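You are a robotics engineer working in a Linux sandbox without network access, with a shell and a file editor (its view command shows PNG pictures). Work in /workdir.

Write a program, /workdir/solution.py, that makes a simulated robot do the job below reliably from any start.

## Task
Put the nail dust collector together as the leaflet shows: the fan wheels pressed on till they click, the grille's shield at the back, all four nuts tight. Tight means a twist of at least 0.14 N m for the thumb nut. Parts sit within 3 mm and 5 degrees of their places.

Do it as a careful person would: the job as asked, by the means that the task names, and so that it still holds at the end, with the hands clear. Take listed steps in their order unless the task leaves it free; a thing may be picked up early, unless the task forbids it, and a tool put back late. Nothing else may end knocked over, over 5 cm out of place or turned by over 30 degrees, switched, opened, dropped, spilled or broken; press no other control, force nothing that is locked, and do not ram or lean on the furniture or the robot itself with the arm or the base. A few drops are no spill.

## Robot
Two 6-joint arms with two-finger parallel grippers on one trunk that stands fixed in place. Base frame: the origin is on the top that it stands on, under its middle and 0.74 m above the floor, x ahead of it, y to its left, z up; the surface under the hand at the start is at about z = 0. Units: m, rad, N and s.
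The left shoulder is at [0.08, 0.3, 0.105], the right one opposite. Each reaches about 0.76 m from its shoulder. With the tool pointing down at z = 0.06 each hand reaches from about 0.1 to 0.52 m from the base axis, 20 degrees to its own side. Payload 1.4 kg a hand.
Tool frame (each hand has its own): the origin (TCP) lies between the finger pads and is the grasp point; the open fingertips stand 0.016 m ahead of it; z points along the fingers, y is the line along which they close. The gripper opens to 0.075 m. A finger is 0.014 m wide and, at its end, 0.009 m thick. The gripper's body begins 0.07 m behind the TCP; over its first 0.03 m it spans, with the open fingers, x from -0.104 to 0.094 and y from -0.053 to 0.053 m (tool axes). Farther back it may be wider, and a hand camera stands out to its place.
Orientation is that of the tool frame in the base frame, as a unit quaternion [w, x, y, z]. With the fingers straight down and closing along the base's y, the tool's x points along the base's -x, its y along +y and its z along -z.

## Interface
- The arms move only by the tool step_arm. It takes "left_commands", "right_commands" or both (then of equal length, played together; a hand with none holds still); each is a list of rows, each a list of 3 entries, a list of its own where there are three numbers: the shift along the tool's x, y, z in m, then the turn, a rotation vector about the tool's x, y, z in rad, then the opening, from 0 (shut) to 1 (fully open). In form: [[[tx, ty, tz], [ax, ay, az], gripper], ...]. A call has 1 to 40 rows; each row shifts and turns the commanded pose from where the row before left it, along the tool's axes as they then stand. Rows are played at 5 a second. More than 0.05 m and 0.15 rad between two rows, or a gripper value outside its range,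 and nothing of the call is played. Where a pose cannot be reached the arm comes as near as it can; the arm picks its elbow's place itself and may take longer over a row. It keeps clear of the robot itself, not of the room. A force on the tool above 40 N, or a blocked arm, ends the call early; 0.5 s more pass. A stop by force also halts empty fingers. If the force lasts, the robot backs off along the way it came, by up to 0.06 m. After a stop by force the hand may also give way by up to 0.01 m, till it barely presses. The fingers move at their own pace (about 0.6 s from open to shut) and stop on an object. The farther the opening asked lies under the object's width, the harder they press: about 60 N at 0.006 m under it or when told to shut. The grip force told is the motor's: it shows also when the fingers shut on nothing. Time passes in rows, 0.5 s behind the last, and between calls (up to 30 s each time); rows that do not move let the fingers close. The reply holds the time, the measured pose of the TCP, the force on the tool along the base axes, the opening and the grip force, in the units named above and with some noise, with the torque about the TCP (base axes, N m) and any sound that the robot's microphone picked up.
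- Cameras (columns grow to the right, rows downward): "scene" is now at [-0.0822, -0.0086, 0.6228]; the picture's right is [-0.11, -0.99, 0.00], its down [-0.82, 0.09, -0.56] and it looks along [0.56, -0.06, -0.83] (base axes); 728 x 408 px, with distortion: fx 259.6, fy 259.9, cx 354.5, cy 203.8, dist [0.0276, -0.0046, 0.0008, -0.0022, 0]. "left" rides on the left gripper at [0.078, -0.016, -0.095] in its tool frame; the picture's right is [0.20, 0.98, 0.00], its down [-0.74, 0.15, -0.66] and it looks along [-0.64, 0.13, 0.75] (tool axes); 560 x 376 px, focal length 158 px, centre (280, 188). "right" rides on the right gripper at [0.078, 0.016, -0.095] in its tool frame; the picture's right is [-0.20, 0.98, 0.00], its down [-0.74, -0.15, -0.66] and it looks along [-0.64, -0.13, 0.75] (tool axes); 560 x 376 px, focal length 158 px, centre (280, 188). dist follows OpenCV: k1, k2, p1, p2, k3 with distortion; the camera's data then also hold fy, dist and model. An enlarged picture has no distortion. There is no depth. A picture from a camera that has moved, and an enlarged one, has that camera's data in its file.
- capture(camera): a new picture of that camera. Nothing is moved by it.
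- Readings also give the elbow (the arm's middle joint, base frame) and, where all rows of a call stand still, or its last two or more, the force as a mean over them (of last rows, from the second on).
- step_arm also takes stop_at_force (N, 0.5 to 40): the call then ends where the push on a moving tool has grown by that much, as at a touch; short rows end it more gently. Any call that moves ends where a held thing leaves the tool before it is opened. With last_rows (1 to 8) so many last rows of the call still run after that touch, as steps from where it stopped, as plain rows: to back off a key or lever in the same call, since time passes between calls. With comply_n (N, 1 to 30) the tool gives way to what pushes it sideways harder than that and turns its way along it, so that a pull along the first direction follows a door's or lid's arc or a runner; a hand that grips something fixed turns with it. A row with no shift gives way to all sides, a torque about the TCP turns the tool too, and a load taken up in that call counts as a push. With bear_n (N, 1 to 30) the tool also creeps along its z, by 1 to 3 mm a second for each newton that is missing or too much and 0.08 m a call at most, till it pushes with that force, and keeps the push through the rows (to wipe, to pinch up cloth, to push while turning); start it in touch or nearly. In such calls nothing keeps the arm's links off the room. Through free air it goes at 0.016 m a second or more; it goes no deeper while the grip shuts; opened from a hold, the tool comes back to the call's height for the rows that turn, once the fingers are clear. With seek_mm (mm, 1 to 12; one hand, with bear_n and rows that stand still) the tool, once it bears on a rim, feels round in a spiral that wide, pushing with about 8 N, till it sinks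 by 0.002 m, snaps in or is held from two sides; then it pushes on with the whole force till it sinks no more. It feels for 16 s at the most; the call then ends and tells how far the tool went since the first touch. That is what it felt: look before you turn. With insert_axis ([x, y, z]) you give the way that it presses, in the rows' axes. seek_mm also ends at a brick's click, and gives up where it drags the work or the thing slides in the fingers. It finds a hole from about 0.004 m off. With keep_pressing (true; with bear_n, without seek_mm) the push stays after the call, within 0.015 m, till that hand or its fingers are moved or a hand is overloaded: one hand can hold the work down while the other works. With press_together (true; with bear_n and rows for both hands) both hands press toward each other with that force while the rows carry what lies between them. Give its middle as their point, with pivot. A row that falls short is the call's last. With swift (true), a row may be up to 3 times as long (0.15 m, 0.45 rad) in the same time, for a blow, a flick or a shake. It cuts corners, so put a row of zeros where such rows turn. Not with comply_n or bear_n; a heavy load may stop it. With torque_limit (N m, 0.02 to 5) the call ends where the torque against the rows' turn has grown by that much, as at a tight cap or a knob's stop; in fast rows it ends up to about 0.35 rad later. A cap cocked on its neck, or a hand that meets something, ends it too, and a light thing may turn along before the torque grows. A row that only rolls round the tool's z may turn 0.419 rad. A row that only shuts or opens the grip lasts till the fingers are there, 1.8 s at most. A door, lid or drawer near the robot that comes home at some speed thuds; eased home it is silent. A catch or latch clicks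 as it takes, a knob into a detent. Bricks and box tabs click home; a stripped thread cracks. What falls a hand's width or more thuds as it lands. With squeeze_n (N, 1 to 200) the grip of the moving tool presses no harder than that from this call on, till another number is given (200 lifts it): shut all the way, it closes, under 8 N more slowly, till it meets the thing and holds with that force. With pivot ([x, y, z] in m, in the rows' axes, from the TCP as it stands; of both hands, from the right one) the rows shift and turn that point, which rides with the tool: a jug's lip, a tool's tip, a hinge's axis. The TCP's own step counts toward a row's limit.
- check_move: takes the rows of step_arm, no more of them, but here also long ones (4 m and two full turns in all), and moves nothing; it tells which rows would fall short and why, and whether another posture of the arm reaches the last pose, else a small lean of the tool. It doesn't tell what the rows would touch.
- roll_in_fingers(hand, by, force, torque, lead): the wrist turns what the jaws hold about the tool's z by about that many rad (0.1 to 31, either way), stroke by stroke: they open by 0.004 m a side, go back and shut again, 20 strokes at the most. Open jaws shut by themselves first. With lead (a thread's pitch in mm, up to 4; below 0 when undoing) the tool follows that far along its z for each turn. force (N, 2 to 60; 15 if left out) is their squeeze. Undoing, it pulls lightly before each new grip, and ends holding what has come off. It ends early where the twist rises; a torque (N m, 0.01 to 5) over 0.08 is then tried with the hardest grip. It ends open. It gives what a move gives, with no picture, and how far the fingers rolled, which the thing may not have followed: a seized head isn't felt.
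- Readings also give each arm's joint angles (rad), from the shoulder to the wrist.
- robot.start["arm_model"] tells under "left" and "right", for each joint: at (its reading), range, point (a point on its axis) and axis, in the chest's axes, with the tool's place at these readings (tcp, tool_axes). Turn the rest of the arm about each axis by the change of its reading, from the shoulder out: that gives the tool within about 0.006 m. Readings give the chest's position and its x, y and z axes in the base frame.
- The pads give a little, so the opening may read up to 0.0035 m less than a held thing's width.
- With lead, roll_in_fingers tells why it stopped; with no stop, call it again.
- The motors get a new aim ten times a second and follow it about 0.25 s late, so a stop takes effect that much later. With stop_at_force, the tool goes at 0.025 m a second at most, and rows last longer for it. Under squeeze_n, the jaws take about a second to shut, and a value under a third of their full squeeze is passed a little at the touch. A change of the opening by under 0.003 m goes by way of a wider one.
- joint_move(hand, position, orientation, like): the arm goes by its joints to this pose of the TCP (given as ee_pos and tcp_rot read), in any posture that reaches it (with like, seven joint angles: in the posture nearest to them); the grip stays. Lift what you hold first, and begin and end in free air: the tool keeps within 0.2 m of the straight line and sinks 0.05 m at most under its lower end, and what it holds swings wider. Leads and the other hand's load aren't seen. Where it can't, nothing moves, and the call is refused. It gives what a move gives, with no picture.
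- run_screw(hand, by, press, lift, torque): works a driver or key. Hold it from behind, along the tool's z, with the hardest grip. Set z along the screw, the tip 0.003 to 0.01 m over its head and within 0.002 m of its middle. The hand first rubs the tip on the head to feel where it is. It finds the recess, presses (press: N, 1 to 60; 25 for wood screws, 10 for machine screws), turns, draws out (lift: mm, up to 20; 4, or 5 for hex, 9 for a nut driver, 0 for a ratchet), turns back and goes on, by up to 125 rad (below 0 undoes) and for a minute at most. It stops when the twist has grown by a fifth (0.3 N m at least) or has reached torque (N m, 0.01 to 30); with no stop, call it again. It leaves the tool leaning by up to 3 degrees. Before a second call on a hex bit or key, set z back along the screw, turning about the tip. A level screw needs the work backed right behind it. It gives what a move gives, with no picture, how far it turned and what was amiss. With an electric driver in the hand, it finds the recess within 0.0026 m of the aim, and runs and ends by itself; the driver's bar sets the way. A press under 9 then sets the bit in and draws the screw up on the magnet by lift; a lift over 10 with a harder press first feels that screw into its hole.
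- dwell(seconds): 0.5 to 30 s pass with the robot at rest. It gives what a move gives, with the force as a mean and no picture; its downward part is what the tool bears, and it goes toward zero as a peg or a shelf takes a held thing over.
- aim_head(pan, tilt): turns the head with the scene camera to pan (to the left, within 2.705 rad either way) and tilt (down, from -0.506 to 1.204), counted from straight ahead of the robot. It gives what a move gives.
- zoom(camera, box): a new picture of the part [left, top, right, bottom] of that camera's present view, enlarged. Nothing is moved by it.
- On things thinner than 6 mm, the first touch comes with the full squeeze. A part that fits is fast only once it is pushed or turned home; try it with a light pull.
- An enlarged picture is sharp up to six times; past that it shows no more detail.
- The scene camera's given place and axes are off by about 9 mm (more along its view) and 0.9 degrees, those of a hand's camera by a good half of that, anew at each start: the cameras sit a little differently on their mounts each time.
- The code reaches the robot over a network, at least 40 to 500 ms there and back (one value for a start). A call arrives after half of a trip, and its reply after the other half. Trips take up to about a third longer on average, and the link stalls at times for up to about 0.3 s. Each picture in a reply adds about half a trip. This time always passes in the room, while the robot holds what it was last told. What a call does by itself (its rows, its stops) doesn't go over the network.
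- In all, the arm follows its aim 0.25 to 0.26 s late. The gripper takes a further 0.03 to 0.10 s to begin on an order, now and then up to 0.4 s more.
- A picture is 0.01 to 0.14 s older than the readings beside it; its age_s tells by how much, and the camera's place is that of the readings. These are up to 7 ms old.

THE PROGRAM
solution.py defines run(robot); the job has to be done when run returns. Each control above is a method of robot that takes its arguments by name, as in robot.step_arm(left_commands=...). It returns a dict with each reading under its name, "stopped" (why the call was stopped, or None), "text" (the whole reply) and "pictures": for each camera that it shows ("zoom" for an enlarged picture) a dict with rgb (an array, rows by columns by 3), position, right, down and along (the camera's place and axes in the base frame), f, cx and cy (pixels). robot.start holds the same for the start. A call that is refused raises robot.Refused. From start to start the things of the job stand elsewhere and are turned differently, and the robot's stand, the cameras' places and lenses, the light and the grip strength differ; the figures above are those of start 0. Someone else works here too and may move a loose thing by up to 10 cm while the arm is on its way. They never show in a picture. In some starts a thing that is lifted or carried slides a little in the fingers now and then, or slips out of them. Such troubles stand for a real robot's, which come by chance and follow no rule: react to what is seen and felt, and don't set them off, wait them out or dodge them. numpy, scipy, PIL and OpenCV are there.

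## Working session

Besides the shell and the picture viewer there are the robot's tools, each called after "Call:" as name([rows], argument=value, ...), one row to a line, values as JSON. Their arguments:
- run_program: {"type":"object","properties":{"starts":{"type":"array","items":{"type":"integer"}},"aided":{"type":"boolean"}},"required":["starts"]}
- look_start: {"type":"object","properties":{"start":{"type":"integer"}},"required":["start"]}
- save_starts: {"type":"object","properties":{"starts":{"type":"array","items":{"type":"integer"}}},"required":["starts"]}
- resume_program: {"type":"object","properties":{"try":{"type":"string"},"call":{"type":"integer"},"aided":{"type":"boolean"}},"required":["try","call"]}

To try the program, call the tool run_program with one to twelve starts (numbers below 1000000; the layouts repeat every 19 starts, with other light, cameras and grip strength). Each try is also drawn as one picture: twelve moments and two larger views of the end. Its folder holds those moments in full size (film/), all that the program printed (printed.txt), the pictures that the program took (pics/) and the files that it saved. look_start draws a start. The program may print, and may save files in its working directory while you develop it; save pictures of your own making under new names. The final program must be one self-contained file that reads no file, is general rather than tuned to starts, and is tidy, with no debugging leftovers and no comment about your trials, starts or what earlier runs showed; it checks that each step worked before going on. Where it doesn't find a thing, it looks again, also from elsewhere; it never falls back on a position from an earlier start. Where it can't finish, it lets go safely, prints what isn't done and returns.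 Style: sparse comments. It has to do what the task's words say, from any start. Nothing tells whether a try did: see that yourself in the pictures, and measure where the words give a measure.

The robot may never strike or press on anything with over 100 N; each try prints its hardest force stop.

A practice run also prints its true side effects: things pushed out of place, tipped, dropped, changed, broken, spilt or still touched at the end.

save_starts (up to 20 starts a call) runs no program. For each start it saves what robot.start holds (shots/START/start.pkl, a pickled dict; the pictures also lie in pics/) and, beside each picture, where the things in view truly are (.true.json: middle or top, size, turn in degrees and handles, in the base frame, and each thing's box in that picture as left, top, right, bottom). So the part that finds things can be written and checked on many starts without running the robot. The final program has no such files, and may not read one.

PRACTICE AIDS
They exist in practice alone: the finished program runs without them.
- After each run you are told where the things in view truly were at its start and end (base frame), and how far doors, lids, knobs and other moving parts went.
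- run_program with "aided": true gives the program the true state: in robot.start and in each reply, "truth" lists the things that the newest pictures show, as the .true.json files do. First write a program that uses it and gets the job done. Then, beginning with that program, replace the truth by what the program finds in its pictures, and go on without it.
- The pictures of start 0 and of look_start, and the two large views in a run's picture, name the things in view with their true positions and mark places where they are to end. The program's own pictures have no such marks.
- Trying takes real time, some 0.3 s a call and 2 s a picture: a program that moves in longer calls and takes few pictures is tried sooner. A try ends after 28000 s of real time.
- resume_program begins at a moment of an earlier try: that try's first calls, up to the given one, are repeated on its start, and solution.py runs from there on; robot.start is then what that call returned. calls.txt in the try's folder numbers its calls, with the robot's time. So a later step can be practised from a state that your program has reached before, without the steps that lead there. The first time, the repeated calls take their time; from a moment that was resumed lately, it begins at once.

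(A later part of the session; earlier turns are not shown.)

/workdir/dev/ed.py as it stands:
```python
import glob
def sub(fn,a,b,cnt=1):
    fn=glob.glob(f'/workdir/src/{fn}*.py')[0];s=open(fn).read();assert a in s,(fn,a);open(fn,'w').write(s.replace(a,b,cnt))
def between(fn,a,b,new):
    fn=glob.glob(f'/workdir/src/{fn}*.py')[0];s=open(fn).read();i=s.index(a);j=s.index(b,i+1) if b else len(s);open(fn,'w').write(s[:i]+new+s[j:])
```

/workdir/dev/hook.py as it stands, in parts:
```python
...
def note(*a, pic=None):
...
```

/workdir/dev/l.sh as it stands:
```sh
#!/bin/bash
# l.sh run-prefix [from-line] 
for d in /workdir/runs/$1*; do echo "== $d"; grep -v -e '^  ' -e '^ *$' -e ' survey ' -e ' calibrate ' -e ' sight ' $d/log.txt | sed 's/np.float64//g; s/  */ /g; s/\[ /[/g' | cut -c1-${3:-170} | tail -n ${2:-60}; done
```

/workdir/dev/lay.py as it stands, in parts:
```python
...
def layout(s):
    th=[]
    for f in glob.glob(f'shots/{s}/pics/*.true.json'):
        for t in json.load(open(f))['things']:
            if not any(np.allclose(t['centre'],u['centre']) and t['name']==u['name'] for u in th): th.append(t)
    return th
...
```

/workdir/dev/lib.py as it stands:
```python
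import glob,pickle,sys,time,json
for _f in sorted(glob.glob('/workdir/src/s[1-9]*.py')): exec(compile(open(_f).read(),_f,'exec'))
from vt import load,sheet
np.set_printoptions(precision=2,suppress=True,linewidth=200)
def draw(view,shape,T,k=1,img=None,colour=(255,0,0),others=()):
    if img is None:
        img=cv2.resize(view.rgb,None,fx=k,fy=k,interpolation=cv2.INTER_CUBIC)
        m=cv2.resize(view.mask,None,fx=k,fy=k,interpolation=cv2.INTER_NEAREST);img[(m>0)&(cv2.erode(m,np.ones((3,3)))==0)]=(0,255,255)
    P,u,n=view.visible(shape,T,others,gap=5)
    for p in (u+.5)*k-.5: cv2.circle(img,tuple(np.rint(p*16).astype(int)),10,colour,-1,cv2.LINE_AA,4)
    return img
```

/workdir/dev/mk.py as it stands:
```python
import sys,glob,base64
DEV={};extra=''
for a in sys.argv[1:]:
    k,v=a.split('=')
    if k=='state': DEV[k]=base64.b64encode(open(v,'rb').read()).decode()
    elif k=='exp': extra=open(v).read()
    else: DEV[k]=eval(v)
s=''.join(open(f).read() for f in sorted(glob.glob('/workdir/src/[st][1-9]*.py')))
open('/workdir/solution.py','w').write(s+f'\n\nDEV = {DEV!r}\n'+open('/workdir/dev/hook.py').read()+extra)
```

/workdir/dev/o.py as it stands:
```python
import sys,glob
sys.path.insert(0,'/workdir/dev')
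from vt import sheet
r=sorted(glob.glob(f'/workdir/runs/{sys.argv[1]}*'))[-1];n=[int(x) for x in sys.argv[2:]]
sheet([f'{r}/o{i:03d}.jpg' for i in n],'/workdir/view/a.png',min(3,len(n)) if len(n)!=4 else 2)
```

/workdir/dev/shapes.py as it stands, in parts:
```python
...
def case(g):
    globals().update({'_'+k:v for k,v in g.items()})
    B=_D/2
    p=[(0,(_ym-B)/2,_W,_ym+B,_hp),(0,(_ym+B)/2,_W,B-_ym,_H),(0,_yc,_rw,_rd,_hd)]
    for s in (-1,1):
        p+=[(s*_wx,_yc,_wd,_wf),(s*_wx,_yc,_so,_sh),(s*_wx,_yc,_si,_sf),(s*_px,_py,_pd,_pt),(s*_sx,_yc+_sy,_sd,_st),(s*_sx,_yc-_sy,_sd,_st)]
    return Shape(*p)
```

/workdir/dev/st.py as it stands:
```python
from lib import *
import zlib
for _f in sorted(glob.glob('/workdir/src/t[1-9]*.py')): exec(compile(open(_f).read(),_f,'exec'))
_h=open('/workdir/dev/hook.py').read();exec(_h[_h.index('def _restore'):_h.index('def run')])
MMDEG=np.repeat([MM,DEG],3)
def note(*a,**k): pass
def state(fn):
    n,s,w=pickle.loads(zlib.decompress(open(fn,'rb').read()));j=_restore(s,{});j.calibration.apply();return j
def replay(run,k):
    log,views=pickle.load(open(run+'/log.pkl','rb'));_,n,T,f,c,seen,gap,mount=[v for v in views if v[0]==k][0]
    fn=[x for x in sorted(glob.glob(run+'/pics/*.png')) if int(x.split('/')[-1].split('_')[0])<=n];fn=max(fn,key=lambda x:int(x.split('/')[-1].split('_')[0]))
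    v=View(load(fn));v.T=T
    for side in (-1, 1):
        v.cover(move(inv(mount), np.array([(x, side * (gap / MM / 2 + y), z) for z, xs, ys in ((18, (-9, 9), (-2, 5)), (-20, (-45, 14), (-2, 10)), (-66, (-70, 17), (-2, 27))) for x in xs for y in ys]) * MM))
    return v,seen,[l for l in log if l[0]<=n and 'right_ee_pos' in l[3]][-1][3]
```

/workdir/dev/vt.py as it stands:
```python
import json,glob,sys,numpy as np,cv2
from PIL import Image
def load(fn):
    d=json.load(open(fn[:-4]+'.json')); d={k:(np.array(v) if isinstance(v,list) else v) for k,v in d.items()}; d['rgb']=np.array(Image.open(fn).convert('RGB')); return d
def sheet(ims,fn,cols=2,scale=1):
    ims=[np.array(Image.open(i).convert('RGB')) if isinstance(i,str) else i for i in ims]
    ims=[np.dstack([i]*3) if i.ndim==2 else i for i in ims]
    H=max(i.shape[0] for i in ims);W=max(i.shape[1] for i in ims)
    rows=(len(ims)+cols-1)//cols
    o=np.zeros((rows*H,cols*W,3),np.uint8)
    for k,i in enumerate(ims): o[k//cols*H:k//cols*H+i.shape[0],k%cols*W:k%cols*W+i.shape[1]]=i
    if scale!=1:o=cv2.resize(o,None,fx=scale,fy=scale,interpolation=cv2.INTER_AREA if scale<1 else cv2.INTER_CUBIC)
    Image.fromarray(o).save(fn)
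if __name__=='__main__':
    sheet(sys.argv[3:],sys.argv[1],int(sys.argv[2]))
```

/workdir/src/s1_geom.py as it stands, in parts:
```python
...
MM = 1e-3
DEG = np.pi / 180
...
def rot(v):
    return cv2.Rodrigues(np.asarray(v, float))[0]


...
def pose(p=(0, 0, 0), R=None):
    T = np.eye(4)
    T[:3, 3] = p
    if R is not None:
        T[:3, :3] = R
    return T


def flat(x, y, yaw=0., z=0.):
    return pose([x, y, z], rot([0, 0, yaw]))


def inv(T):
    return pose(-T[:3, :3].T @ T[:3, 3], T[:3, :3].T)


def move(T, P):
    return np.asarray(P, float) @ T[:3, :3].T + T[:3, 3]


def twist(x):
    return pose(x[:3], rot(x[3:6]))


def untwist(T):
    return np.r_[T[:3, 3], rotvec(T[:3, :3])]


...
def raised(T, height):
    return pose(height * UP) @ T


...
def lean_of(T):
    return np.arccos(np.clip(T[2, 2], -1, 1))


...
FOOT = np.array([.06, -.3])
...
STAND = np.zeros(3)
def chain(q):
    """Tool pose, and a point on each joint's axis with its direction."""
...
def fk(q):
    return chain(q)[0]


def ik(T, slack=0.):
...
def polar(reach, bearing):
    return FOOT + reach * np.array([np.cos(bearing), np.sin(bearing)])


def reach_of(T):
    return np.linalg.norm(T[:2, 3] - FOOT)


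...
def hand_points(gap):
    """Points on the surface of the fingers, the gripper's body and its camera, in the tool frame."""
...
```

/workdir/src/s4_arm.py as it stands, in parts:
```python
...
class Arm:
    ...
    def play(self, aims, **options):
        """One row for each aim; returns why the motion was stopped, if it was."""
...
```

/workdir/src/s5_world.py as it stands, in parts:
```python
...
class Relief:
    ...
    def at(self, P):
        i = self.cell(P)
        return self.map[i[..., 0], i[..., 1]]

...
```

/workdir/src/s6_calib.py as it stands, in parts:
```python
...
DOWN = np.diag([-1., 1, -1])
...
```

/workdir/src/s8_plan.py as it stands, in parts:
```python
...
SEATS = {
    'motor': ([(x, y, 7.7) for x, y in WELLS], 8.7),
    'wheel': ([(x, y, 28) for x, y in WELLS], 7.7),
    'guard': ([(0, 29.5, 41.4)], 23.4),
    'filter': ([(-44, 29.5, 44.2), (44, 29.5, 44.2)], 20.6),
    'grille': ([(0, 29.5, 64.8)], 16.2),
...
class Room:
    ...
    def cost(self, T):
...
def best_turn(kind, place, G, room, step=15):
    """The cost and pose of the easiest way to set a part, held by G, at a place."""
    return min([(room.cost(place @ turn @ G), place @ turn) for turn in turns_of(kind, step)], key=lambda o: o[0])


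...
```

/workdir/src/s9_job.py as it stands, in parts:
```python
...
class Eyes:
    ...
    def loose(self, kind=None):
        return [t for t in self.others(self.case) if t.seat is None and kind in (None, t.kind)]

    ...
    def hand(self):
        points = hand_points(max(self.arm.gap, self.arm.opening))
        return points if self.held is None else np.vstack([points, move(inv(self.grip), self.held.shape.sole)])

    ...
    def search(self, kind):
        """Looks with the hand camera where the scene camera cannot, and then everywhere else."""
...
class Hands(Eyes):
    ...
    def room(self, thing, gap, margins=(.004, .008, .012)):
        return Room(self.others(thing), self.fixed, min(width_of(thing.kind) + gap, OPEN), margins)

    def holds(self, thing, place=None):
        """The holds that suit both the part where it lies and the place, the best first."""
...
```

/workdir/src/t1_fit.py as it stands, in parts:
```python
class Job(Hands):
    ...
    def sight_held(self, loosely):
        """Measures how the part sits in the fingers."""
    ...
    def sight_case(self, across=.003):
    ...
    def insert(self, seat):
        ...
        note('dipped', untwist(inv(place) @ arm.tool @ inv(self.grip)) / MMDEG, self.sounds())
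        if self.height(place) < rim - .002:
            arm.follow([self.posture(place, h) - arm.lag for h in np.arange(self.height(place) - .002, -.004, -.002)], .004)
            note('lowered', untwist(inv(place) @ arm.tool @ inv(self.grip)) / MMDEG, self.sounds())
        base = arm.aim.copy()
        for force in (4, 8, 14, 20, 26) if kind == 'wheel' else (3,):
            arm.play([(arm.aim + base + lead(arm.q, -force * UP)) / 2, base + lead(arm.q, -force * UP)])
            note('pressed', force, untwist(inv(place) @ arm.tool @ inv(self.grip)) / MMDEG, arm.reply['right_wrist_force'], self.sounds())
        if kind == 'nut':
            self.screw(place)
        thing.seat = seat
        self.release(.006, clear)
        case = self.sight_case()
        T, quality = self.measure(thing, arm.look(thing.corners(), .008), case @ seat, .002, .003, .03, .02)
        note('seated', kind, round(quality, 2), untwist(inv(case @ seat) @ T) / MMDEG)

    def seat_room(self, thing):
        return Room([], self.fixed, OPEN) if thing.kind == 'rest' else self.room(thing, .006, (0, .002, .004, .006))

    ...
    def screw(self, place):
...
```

```bash
cd /workdir; ls runs/016_start2/*.z; cat > /tmp/a.py <<'EOF'
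import sys;sys.path.insert(0,'/workdir/dev')
from st import *
j=state('runs/016_start2/state109.z');m=min(j.loose('motor'),key=lambda t:abs(reach_of(t.T)-.25));seat=pose(np.array(SEATS['motor'][0][0])*MM)
H=j.holds(m,j.case.T@seat);G=H[0][1];print(H[0][0],G);room=j.seat_room(m)
for G in (G,G@twist(np.array([1.8,.4,2.1,-.1,-.2,0])*MMDEG)):
  for a in range(0,360,15):
    T=j.case.T@seat@flat(0,0,a*DEG)@G;q=ik(T);P=move(T,room.hand);c=P[:,2]-.08*np.maximum(np.linalg.norm(P-T[:3,3],axis=1)-.04,0)-room.tight.at(P);i=c.argmin()
    print(a,q is not None,round(c[i]/MM,1),room.hand[i]/MM,room.cost(T))
EOF
python3 /tmp/a.py; python3 dev/o.py 016_start2 15 16
```

```text
runs/016_start2/state109.z
1.2060158960219889 [[-0.5  -0.87  0.    0.  ]
 [-0.87  0.5   0.    0.  ]
 [ 0.    0.   -1.    0.03]
 [ 0.    0.    0.    1.  ]]
0 False -12.5 [-40.09  26.27 -19.  ] inf
15 False -12.5 [-40.09  26.27 -19.  ] inf
30 False -3.5 [-49.55 -26.32 -29.  ] inf
45 False -12.5 [-40.09 -26.27 -19.  ] inf
60 False -12.5 [-40.09 -26.27 -19.  ] inf
75 False -12.5 [-40.09 -26.27 -19.  ] inf
90 True -12.5 [-40.09 -26.27 -19.  ] inf
105 True -12.5 [-40.09  26.27 -19.  ] inf
120 True -3.5 [-49.55 -26.32 -29.  ] inf
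135 True -12.5 [-40.09 -26.27 -19.  ] inf
150 True -12.5 [-40.09 -26.27 -19.  ] inf
165 True -12.5 [-40.09 -26.27 -19.  ] inf
180 True -12.5 [-40.09 -26.27 -19.  ] inf
195 True -12.5 [-40.09  26.27 -19.  ] inf
210 True -3.5 [-49.55 -26.32 -29.  ] inf
225 True -12.5 [-40.09 -26.27 -19.  ] inf
240 True -12.5 [-40.09 -26.27 -19.  ] inf
255 True -12.5 [-40.09 -26.27 -19.  ] inf
270 True -3.5 [-49.55 -26.32 -29.  ] inf
285 True 1.8 [ -7. -19.  16.] 1.1936967393617204
300 True 1.8 [ -7. -19.  16.] 1.2321196360198519
315 True 1.8 [ -7. -19.  16.] 1.7957707937315037
330 False -12.5 [-40.09  26.27 -19.  ] inf
345 False -12.5 [-40.09  26.27 -19.  ] inf
0 False -14.4 [-40.09  26.27 -19.  ] inf
15 False -14.4 [-40.09  26.27 -19.  ] inf
30 False -5.4 [-49.55 -26.32 -29.  ] inf
45 False -14.5 [-40.09 -26.27 -19.  ] inf
60 False -14.5 [-40.09 -26.27 -19.  ] inf
75 False -14.5 [-40.09 -26.27 -19.  ] inf
90 True -14.4 [-40.09  26.27 -19.  ] inf
105 True -14.4 [-40.09  26.27 -19.  ] inf
120 True -5.4 [-49.55 -26.32 -29.  ] inf
135 True -14.5 [-40.09 -26.27 -19.  ] inf
150 True -14.5 [-40.09 -26.27 -19.  ] inf
165 True -14.5 [-40.09 -26.27 -19.  ] inf
180 True -14.4 [-40.09  26.27 -19.  ] inf
195 True -14.4 [-40.09  26.27 -19.  ] inf
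210 True -5.4 [-49.55 -26.32 -29.  ] inf
225 True -14.5 [-40.09 -26.27 -19.  ] inf
240 True -14.5 [-40.09 -26.27 -19.  ] inf
255 True -14.5 [-40.09 -26.27 -19.  ] inf
270 True -5.4 [-49.55 -26.32 -29.  ] inf
285 True -0.4 [  7. -19.  16.] inf
300 True -0.4 [  7. -19.  16.] inf
315 True -0.4 [  7. -19.  16.] inf
330 False -14.4 [-40.09  26.27 -19.  ] inf
345 False -14.4 [-40.09  26.27 -19.  ] inf
```

View /workdir/view/a.png

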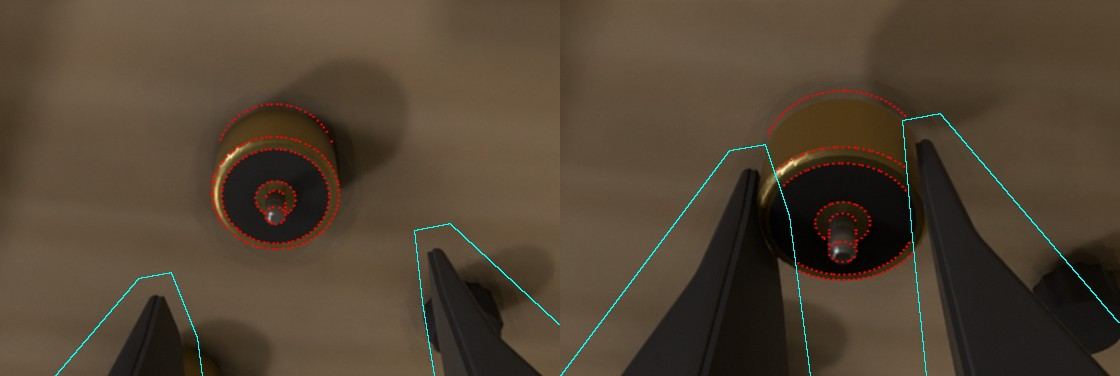

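```bash
cd /workdir; cat > /tmp/p.py <<'EOF'
import sys;sys.path.insert(0,'/workdir/dev')
from ed import *
sub('s8',"room.cost(place @ turn @ G), place @ turn","room.cost(raised(place, .004) @ turn @ G), place @ turn")
sub('t1',"""        if kind == 'nut':
            self.screw(place)
""","""        self.sight_held(False); place = self.sight_case(.0015) @ seat
        note('BOTTOM', kind, untwist(inv(place) @ arm.tool @ inv(self.grip)) / MMDEG)
        if kind == 'nut':
            self.screw(place)
""")
EOF
python3 /tmp/p.py; python3 dev/mk.py state=runs/016_start2/state109.z until=4; sed -n 107,111p runs/016_start2/calls.txt | cut -c1-150
```

```text
107 233.3 s zoom
108 233.6 s zoom
109 233.9 s zoom
110 254.2 s step_arm
111 255.4 s step_arm
```

Call:
resume_program(try="016_start2", call=109, aided=true)

```text
start 2: the program ran to its end; ended at 338 s after 69 calls; force stops 0; side effects: none; picture: runs/017_start2/film.png
truly, at the start (base frame, m): dust collector case middle [0.486, -0.269, 0.041], turned 143.0 degrees; fan motor middle [0.291, 0.009, 0.014], turned -33.0 degrees; pleated filter middle [0.548, -0.476, 0.011], turned 134.0 degrees; fan motor middle [0.264, -0.107, 0.014], turned -133.0 degrees; pleated filter middle [0.657, -0.524, 0.011], turned 145.0 degrees; fan guard middle [0.486, -0.584, 0.011], turned -54.0 degrees; top grille middle [0.317, -0.406, 0.014], turned 141.0 degrees; wrist rest middle [0.713, -0.428, 0.018], turned 135.0 degrees; fan wheel middle [0.19, -0.23, 0.008], turned -34.0 degrees; fan wheel middle [0.063, -0.103, 0.008], turned -21.0 degrees; thumb nut middle [0.348, -0.121, 0.008], turned -135.0 degrees; thumb nut middle [0.403, -0.017, 0.008], turned 113.0 degrees; thumb nut middle [0.231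, -0.154, 0.008], turned -58.0 degrees; thumb nut middle [0.171, -0.094, 0.008], turned 83.0 degrees; bamboo tray middle [0.288, 0.391, 0.015], turned 45.0 degrees; dust collector leaflet middle [0.242, -0.609, 0.133], turned 132.0 degrees
truly, at the end (base frame, m): dust collector case middle [0.393, -0.183, 0.041], turned 112.0 degrees; fan motor middle [0.35, -0.154, 0.021], turned -155.0 degrees; pleated filter middle [0.548, -0.476, 0.011], turned 134.0 degrees; fan motor middle [0.382, -0.235, 0.021], turned -83.0 degrees; pleated filter middle [0.657, -0.524, 0.011], turned 145.0 degrees; fan guard middle [0.486, -0.584, 0.011], turned -54.0 degrees; top grille middle [0.317, -0.406, 0.014], turned 141.0 degrees; wrist rest middle [0.713, -0.428, 0.018], turned 135.0 degrees; fan wheel middle [0.19, -0.23, 0.008], turned -34.0 degrees; fan wheel middle [0.063, -0.103, 0.008], turned -21.0 degrees; thumb nut middle [0.199, 0.045, 0.008], turned -89.0 degrees; thumb nut middle [0.403, -0.017, 0.008], turned 113.0 degrees; thumb nut middle [0.231, -0.154, 0.008], turned -58.0 degrees; thumb nut middle [0.171, -0.094, 0.008], turned 83.0 degrees; bamboo tray middle [0.288, 0.391, 0.015], turned 45.0 degrees
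, .04))
    ~~~~~~~~~~~^^^^^^^^^^^^^^^
  File "solution.py", line 1201, in travel
    raise Trouble(f'the arm was stopped: {stopped}')
<run_path>.Trouble: the arm was stopped: stopped in row 16 (right hand): the arm was blocked (arm near the robot's body); the commanded pose is now the measured one
```

```bash
cd /workdir; dev/l.sh 017 100
```

```text
== /workdir/runs/017_start2
109 0s fetch motor [212.5 -28. ] [(1.0), (1.0), (1.0)] 
112 241s measure motor 0.71 [2.1 0.4 -5.4 -0.6 0. -0.3] #1
115 246s at grasp motor 0.7 [0.3 -0.8 2.3 -0.1 0.2 -0.1] [0. -0.7 0. 0.2 0.2 0.3] 
116 247s grip 30.3 53.0 [0.4 -0. 2.3 -0. 0.2 -0. ] 
118 248s held 1 0.61 [0.5 0.4 0.3 -0.1 -0.7 -0. ] #2
118 248s turn 0.7 
122 255s measure case 0.62 [-0.6 1.2 -1.2 0.1 0.5 -0.3] #3
130 269s held 0.4 0.73 [-0.1 -0. 0.1 0.2 0.4 0.1] #4
131 269s measure case 0.61 [-0.3 -0.7 -1.4 -0. 0.6 -0. ] #5
131 269s hover 0.1 [-0.5 0.7 8.9 0.6 -0. 0.2] 
135 276s held 0.4 0.69 [-0. -0. 0.1 0. -0.1 -0. ] #6
136 276s measure case 0.61 [-0.3 0.1 -1.2 -0. 0.6 -0. ] #7
136 276s hover 0.51 [0.2 -0.2 9.6 -0.2 -0. -0. ] 
137 279s dipped [-2.1 -0.8 0.7 0.2 1.4 0.1] ["right joints allow a turn about the tool's z of: [3.84, -0.349]"] 
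138 280s lowered [-0.5 -1.1 -0.1 -0.1 0.5 0.1] ["right joints allow a turn about the tool's z of: [3.84, -0.349]"] 
139 281s pressed 3 [-0.1 -0.4 -0.9 0.1 0.2 0.1] [2.3, 2.7, 7.2] ["right joints allow a turn about the tool's z of: [3.84, -0.349]"] 
140 281s held 0.4 0.7 [-0.1 0. 0.1 0.1 0.2 -0. ] #8
141 281s measure case 0.61 [1. -0. -2.1 0. 0.5 0. ] #9
141 281s BOTTOM motor [-0.6 -1.3 0.2 0.1 0.2 0.1] 
145 287s measure case 0.61 [-0.2 0.6 -0.5 0.1 0.3 -0.2] #10
146 287s measure motor 0.85 [-1.2 -1. -1.7 -0.3 0.6 0. ] #11
146 287s seated motor 0.85 [-1.2 -1. -1.7 -0.3 0.6 0. ] 
146 287s CHECKPOINT 1 
146 287s fetch motor [293.6 9.2] [(1.0), (1.0), (1.1)] 
149 294s measure motor 0.75 [1.9 -1. -6.2 -1. 0. -0.4] #12
154 302s at grasp motor 1.4 [2.5 1.2 2.5 -0.2 0.4 -0.2] [0. -0.7 -0.1 0.2 0.2 0.3] 
155 304s grip 30.6 53.6 [2.3 0. 2.5 -0. 0.4 -0. ] 
157 305s held 1 0.64 [0.4 0.4 0.3 -0.1 -0.7 -0. ] #13
157 305s turn 0.7 
161 313s measure case 0.68 [-0.2 0. -1. -0. 0.1 0.1] #14
166 321s held 0.4 0.65 [-0.1 0. 0. 0.1 0.4 0.1] #15
167 321s measure case 0.61 [0.2 -0. -1.3 0. 0. -0.1] #16
167 321s hover 0.2 [0.2 -0.1 8.8 0.8 -0.2 0.3] 
168 324s dipped [1.2 -1.6 0.2 -0.5 -0.8 0.4] ["right joints allow a turn about the tool's z of: [0.524, -3.665]"] 
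169 325s lowered [0.9 -0.9 0.3 -0.3 -0.5 0.3] ["right joints allow a turn about the tool's z of: [0.524, -3.665]"] 
170 326s pressed 3 [1. -1.1 -0.3 -0.3 -0.5 0.3] [-0.1, 2.7, 8.8] ["right joints allow a turn about the tool's z of: [0.524, -3.665]"] 
171 326s held 0.4 0.6 [0.1 -0. -0.1 -0.3 -0.1 -0. ] #17
172 326s measure case 0.6 [-0.5 0.3 -1.9 0.3 0.1 -0.2] #18
172 326s BOTTOM motor [0.7 -1.3 0.2 -0.5 -0.5 0.5] 
176 332s measure case 0.67 [-1.1 -0.6 -0.1 0.2 0.4 1.4] #19
177 332s measure motor 0.84 [-1.9 -1.9 -2. -1. 0.7 0. ] #20
177 332s seated motor 0.84 [-1.9 -1.9 -2. -1. 0.7 0. ] 
177 332s CHECKPOINT 2 
177 332s fetch wheel [64.9 -101.1] [(0.1), (0.1), (0.2)] 
178 338s STOPPED step_arm stopped in row 16 (right hand): the arm was blocked (arm near the robot's body); the commanded pose is now the measured one 
178 338s Traceback (most recent call last):
<run_path>.Trouble: the arm was stopped: stopped in row 16 (right hand): the arm was blocked (arm near the robot's body); the commanded pose is now the measured one
178 338s real 117 cpu 11 
```

```bash
cd /workdir; cat > /tmp/a.py <<'EOF'
import sys;sys.path.insert(0,'/workdir/dev')
from st import *
log,_=pickle.load(open('runs/017_start2/log.pkl','rb'))
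n,name,k,r=log[-1];print(r['text'][:900]);q=np.delete(r['right_joint angles'],2);print(q,fk(q),chain(q)[1])
T=fk(np.delete(log[-4][3]['right_joint angles'],2))
for row in k['right_commands']:
    T=T@twist(np.r_[row[0],row[1]]);print(ik(T,.1),T[:3,3])
EOF
python3 /tmp/a.py; ls runs/017_start2/film; grep -n "check_move" dev/e*.py | cut -c1-220
```

```text
clock: 338.4
left_ee_pos: [0.3973, 0.295, 0.1266]
left_tcp_rot: [-0.009, 0.0, 1.0, -0.003]
left_wrist_force: [0.6, 0.1, 0.5]
left_moment: [-0.01, 0.01, 0.02]
left_finger_gap: 0.0751
left_grip_force: 0.0
left_joint angles: [0.01, 0.447, 0.0, 1.272, 1.44, 1.562, 0.01]
left_elbow: [0.1945, 0.3004, 0.3431]
right_ee_pos: [0.0502, -0.0678, 0.0702]
right_tcp_rot: [0.024, -0.484, 0.874, 0.044]
right_wrist_force: [-0.4, -3.7, -1.0]
right_moment: [-0.02, 0.02, 0.04]
right_finger_gap: 0.0454
right_grip_force: 0.1
right_joint angles: [1.517, -0.075, 0.0, 2.108, 1.011, 1.564, 0.506]
right_elbow: [0.0602, -0.3022, 0.3696]
right hand out of reach, approached as far as the arm can: row 16 (row 16: the arm would meet the robot's body; short by 0.004 m and 0.035 rad)
right joints allow a turn about the tool's z of: [1.222, 0.0]
chest position: [0.0, -0.0, 0.105]
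chest axes: [[1.0, 0.0, 0.0], [0.0, 1.0, 0.
[ 1.52 -0.07  2.11  1.01  1.56  0.51] [[-0.53 -0.85 -0.    0.05]
 [-0.84  0.53  0.1  -0.07]
 [-0.08  0.05 -1.    0.07]
 [ 0.    0.    0.    1.  ]] [[ 0.06 -0.3   0.06]
 [ 0.06 -0.28  0.1 ]
 [ 0.06 -0.3   0.37]
 [ 0.07 -0.05  0.31]
 [ 0.07 -0.05  0.24]
 [ 0.07 -0.04  0.2 ]]
[0.45 0.14 1.75 1.17 1.56 1.31] [ 0.33 -0.12  0.11]
[0.53 0.12 1.78 1.16 1.56 1.26] [ 0.31 -0.11  0.1 ]
[0.6  0.11 1.8  1.15 1.56 1.2 ] [ 0.29 -0.09  0.1 ]
[0.68 0.09 1.83 1.13 1.56 1.14] [ 0.27 -0.08  0.1 ]
[0.75 0.08 1.85 1.12 1.56 1.08] [ 0.25 -0.07  0.1 ]
[0.83 0.06 1.88 1.11 1.56 1.02] [ 0.22 -0.06  0.09]
[0.9  0.05 1.91 1.1  1.56 0.97] [ 0.2  -0.06  0.09]
[0.97 0.03 1.93 1.09 1.56 0.91] [ 0.18 -0.05  0.09]
[1.05 0.02 1.96 1.07 1.56 0.85] [ 0.16 -0.05  0.09]
[1.12 0.   1.98 1.06 1.56 0.79] [ 0.14 -0.05  0.08]
[ 1.2  -0.01  2.01  1.05  1.56  0.73] [ 0.12 -0.05  0.08]
[ 1.27 -0.03  2.03  1.04  1.56  0.68] [ 0.11 -0.05  0.08]
[ 1.35 -0.04  2.06  1.02  1.56  0.62] [ 0.09 -0.06  0.07]
[ 1.42 -0.06  2.09  1.01  1.56  0.56] [ 0.07 -0.06  0.07]
[ 1.51 -0.07  2.1   1.    1.56  0.52] [ 0.05 -0.06  0.07]
[ 1.58 -0.09  2.14  0.99  1.56  0.45] [ 0.04 -0.07  0.07]
00_0s.png
01_34s.png
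02_61s.png
03_83s.png
04_118s.png
05_131s.png
06_171s.png
07_193s.png
08_241s.png
09_268s.png
10_313s.png
11_338s.png
dev/e1.py:45:    r=robot.check_move(right_commands=[[[0,0,0],[0,0,0],1]]);print(r['text'])
dev/e1.py:46:    r=robot.check_move(right_commands=[[[-.3,0,0],[0,0,0],1]]);print(r['text'])
```

View /workdir/runs/017_start2/film.png

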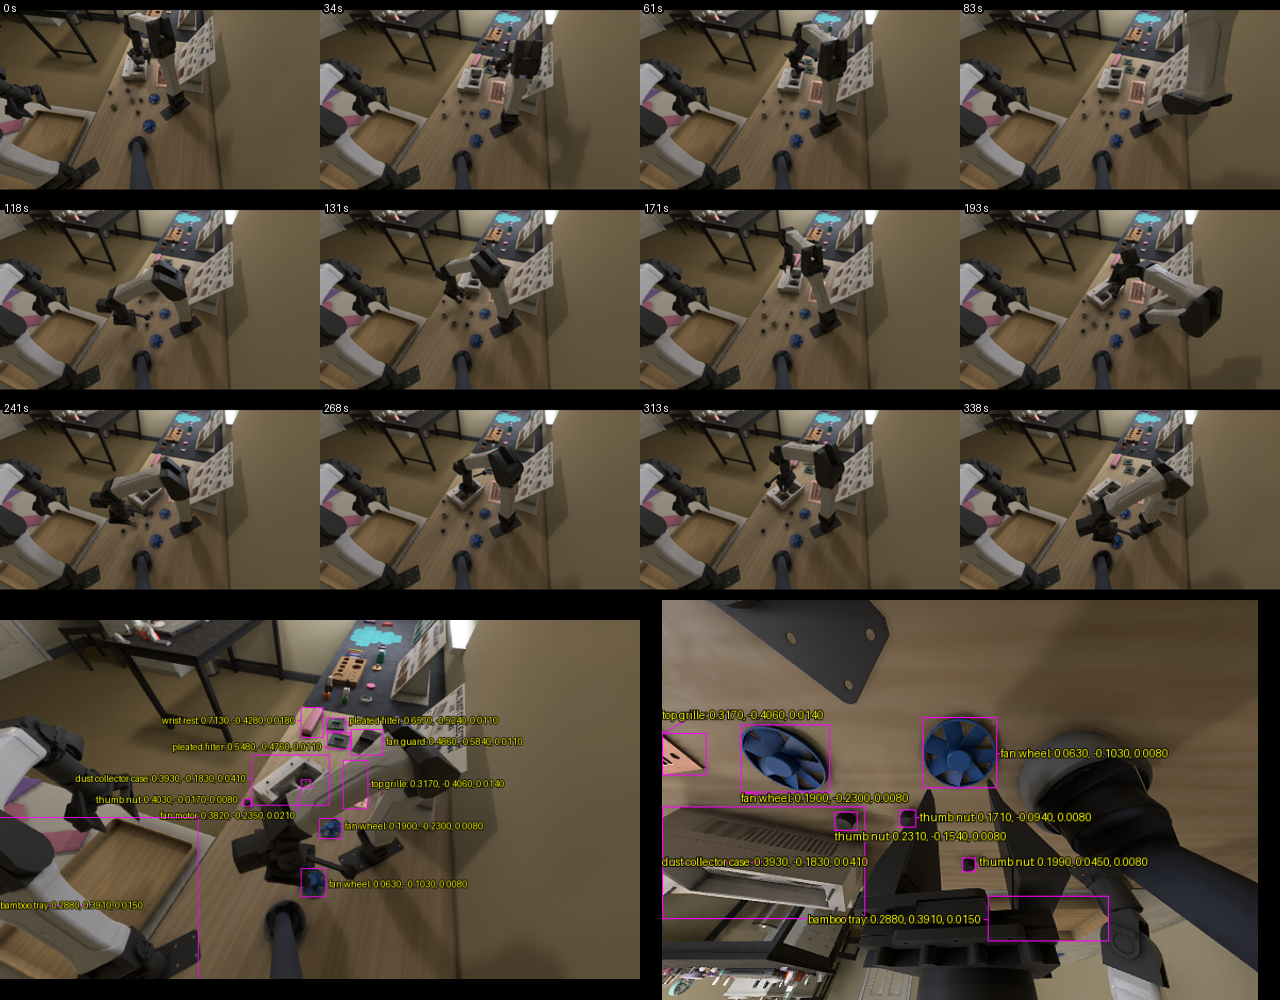

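```bash
cd /workdir; cat > dev/e11.py <<'EOF'
def experiment(job):
    import re
    arm=job.arm;STAND[:]=0;out=[];rng=np.random.default_rng(0)
    arm.play(list(np.linspace(arm.aim,[.5,.1,1.6,1.3,1.57,0],12)[1:]))
    T0=fk(arm.aim)
    for i in range(260):
        kind=i%4
        if kind<3: # towards the pole
            a=rng.uniform(-1.5,.5);A=np.r_[np.array([np.cos(a),np.sin(a)])*.19,rng.uniform(.02,.07)];B=np.r_[A[:2]*.2,A[2]]
            R=rot([0,0,np.arctan2(*((A[:2]+B[:2])/2-FOOT)[::-1])])@DOWN@rot([0,0,rng.uniform(-1.7,1.7)])@rot([0,rng.choice([0,0,-.3,.3]),0])
        else: # towards its own foot
            a=rng.uniform(-.6,1.2);A=np.r_[polar(.22,a),rng.uniform(.02,.05)];B=np.r_[polar(.07,a),A[2]]
            R=rot([0,0,a])@rot([0,rng.uniform(0,.5),0])@DOWN@rot([0,0,rng.uniform(-1.7,1.7)])
        P=[pose(p,R) for p in np.linspace(A,B,37)];q=ik(P[0])
        if q is None:continue
        P=[T0,fk((q+arm.aim)/2)]+P
        rows=[[s[:3].tolist(),s[3:].tolist(),.6] for s in(untwist(inv(a)@b) for a,b in zip(P,P[1:]))]
        try:r=job.robot.check_move(right_commands=rows);out.append((kind,P[1:],r['text']))
        except job.robot.Refused as e: note(e)
    _pickle.dump(out,open('chk.pkl','wb'))
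EOF
python3 dev/mk.py exp=dev/e11.py; cat > /tmp/a.py <<'EOF'
import sys;sys.path.insert(0,'/workdir/dev')
from lay import *
for s in range(19):
    th=[t for t in layout(s) if t['name'].split()[-1] in('motor','wheel','nut')]
    print(s,[(t['name'].split()[-1],t['centre'][:2]) for t in th if np.hypot(*t['centre'][:2])<.17 or np.hypot(t['centre'][0]-.06,t['centre'][1]+.3)<.15])
EOF
python3 /tmp/a.py
```

```text
0 [('wheel', [0.022, -0.155])]
1 [('wheel', [0.171, -0.205]), ('wheel', [0.099, -0.039])]
2 [('wheel', [0.19, -0.23]), ('wheel', [0.063, -0.103])]
3 [('wheel', [0.191, -0.235])]
4 [('motor', [0.08, -0.149])]
5 []
6 []
7 [('motor', [0.081, -0.128]), ('wheel', [0.202, -0.255])]
8 []
9 [('wheel', [0.074, -0.113])]
10 []
11 [('wheel', [0.151, -0.194])]
12 [('wheel', [0.09, -0.144])]
13 [('wheel', [0.201, -0.287]), ('wheel', [0.137, -0.182])]
14 []
15 []
16 [('wheel', [0.187, -0.298]), ('wheel', [0.116, -0.185])]
17 []
18 [('nut', [0.105, -0.063])]
```

Call:
run_program(starts=[2], aided=true)

```text
start 2: the program ran to its end; ended at 52 s after 257 calls; force stops 0; side effects: none; picture: runs/018_start2/film.png
truly, at the start (base frame, m): dust collector case middle [0.486, -0.269, 0.041], turned 143.0 degrees; fan motor middle [0.291, 0.009, 0.014], turned -33.0 degrees; pleated filter middle [0.548, -0.476, 0.011], turned 134.0 degrees; fan motor middle [0.264, -0.107, 0.014], turned -133.0 degrees; pleated filter middle [0.657, -0.524, 0.011], turned 145.0 degrees; fan guard middle [0.486, -0.584, 0.011], turned -54.0 degrees; top grille middle [0.317, -0.406, 0.014], turned 141.0 degrees; wrist rest middle [0.713, -0.428, 0.018], turned 135.0 degrees; fan wheel middle [0.19, -0.23, 0.008], turned -34.0 degrees; fan wheel middle [0.063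, -0.103, 0.008], turned -21.0 degrees; thumb nut middle [0.348, -0.121, 0.008], turned -135.0 degrees; thumb nut middle [0.403, -0.017, 0.008], turned 113.0 degrees; thumb nut middle [0.231, -0.154, 0.008], turned -58.0 degrees; thumb nut middle [0.171, -0.094, 0.008], turned 83.0 degrees; bamboo tray middle [0.288, 0.391, 0.015], turned 45.0 degrees; dust collector leaflet middle [0.242, -0.609, 0.133], turned 132.0 degrees
truly, at the end (base frame, m): dust collector case middle [0.486, -0.269, 0.041], turned 143.0 degrees; fan motor middle [0.291, 0.009, 0.014], turned -33.0 degrees; pleated filter middle [0.548, -0.476, 0.011], turned 134.0 degrees; fan motor middle [0.264, -0.107, 0.014], turned -133.0 degrees; pleated filter middle [0.657, -0.524, 0.011], turned 145.0 degrees; fan guard middle [0.486, -0.584, 0.011], turned -54.0 degrees; top grille middle [0.317, -0.406, 0.014], turned 141.0 degrees; wrist rest middle [0.713, -0.428, 0.018], turned 135.0 degrees; fan wheel middle [0.19, -0.23, 0.008], turned -34.0 degrees; fan wheel middle [0.063, -0.103, 0.008], turned -21.0 degrees; thumb nut middle [0.348, -0.121, 0.008], turned -135.0 degrees; thumb nut middle [0.403, -0.017, 0.008], turned 113.0 degrees; thumb nut middle [0.231, -0.154, 0.008], turned -58.0 degrees; thumb nut middle [0.171, -0.094, 0.008], turned 83.0 degrees; bamboo tray middle [0.288, 0.391, 0.015], turned 45.0 degrees; dust collector leaflet middle [0.242, -0.609, 0.133], turned 132.0 degrees
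```

```bash
cd /workdir; python3 - <<'EOF'
import pickle
o=pickle.load(open('runs/018_start2/chk.pkl','rb'));print(len(o))
for k,P,t in o[:4]:print(k,t[:700],'\n')
EOF
```

```text
256
0 right hand would fall short: row 22, 23, 24, 25, 26, 27, 28, 29, 30, 31, 32, 33, 34, 35, 36, 37, 38 (row 22: the arm would meet the robot's body; short by 0.005 m and 0.0 rad; no clear posture reaches the last pose from here) 

1 right hand would fall short: row 32, 33, 34, 35, 36, 37, 38 (row 32: the arm would meet the robot's body; short by 0.005 m and 0.0 rad; no clear posture reaches the last pose from here) 

2 right hand would fall short: row 27, 28, 29, 30, 31, 32, 33, 34, 35, 36, 37, 38 (row 27: the arm would meet the robot's body; short by 0.003 m and 0.0 rad; no clear posture reaches the last pose from here) 

3 right hand would fall short: row 28, 29, 30, 31, 32, 33, 34, 35, 36, 37, 38 (row 28: the arm would meet the robot's body; short by 0.004 m and 0.0 rad; no clear posture reaches the last pose from here) 
```

```bash
cd /workdir; cat > /tmp/a.py <<'EOF'
import sys,re;sys.path.insert(0,'/workdir/dev')
from st import *
o=pickle.load(open('runs/018_start2/chk.pkl','rb'));h=hand_points(.045);im=np.full((500,1000,3),255,np.uint8);rows=[];why={}
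for p in h: cv2.circle(im,(int(250+p[0]*1500),int(250+p[1]*1500)),1,(0,0,0),-1);cv2.circle(im,(int(750+p[0]*1500),int(250+p[1]*1500)),1,(0,0,0),-1)
for k,P,t in o:
    m=re.search(r'\(row (\d+): ([^;]*); short by ([\d.]+)',t)
    if not m:continue
    i=int(m[1])-1;why[k==3,m[2]]=why.get((k==3,m[2]),0)+1
    if i<2 or 'body' not in m[2]:continue
    T=P[i-1];c=(0,0) if k<3 else FOOT;q=ik(T,.3)
    if q is None:continue
    H=move(T,h);d=np.linalg.norm(H[:,:2]-c,axis=1);J=chain(q)[1];dl=np.linalg.norm(np.vstack([np.linspace(J[2],J[3],9),J[4:]])[:,:2]-c,axis=1).min()
    rows.append((k==3,d.min()/MM,*h[d.argmin()]/MM,H[d.argmin(),2]/MM,dl/MM,T[2,3]/MM))
    s=(-.085-(inv(T)@np.r_[c,0,1])[2])/inv(T)[2,2];p=move(inv(T),np.r_[c,s]);cv2.circle(im,(int(250+500*(k==3)+p[0]*1500),int(250+p[1]*1500)),3,(255,0,0) if lean_of(T@pose(R=DOWN))<.05 else (0,0,255),-1)
rows=np.array(rows);print(why)
for f in(0,1):
    r=rows[rows[:,0]==f];r=r[np.argsort(r[:,1])];print(r[::max(1,len(r)//14)].round());print(r[-3:].round())
sheet([im],'view/a.png',1)
EOF
python3 /tmp/a.py
```

```text
{(False, "the arm would meet the robot's body"): 191, (True, "the arm would meet the robot's body"): 64}
[[   0.    3.   96.   -3. -120.  166.  129.   23.]
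 [   0.    7.   45.   37.  -84.  113.   66.   46.]
 [   0.   10.   96.   -3. -120.  164.  126.   21.]
 [   0.   13. -104.   53. -100.  110.   73.   45.]
 [   0.   16. -104.  -26.  -70.  117.   81.   47.]
 [   0.   18.   45.   37.  -84.  154.  113.   70.]
 [   0.   23.   96.   37. -120.  131.  111.   45.]
 [   0.   26. -104.   53.  -70.  103.   84.   33.]
 [   0.   30.   16.   53.  -70.  137.   94.   67.]
 [   0.   34.   45.   37.  -84.  138.   84.   54.]
 [   0.   40.   45.   37.  -84.  140.  114.   56.]
 [   0.   43.  -75.   53. -100.  122.   93.   49.]
 [   0.   46.  -45.   53.  -70.  119.   99.   49.]
 [   0.   49.  -75.   53.  -70.   94.  109.   24.]
 [   0.   55.  -75.   53.  -70.   91.   79.   21.]]
[[   0.   59.  -45.   53.  -70.   97.  112.   27.]
 [   0.   62.  -45.   53. -100.  113.  115.   30.]
 [   0.   62.  -45.   53. -100.  111.  104.   29.]]
[[  1.  37.  96.  -3. -84. 129.   1.  25.]
 [  1.  42.  96.  -3. -84. 155.   6.  40.]
 [  1.  43.  96.  -3. -84. 117.   8.  22.]
 [  1.  47.  96.  37. -84. 155.   7.  46.]
 [  1.  49.  96.  37. -84. 137.   4.  45.]
 [  1.  53.  96.  37. -84. 159.  36.  39.]
 [  1.  56.  96.  37. -84. 126.  14.  31.]
 [  1.  59.  96.  37. -84. 149.   4.  42.]
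 [  1.  63.  96.  -3. -84. 132.   9.  40.]
 [  1.  65.   7. -32.  16.  38.   2.  47.]
 [  1.  72.  16.  53. -70. 107.   7.  28.]
 [  1.  74.  16.  53. -70. 128.   3.  50.]
 [  1.  76.  16. -53. -70. 116.  12.  35.]
 [  1.  80.   7.  32.  16.  37.  10.  43.]
 [  1.  89.   0.  32.  16.  19.   6.  23.]
 [  1. 100.  96.  37. -84. 158.  63.  39.]]
[[  1. 102.   0.  32.  16.  28.  12.  30.]
 [  1. 114.   7.  32.  16.  23.  39.  24.]
 [  1. 123.   0.  32.  16.  18.   7.  26.]]
```

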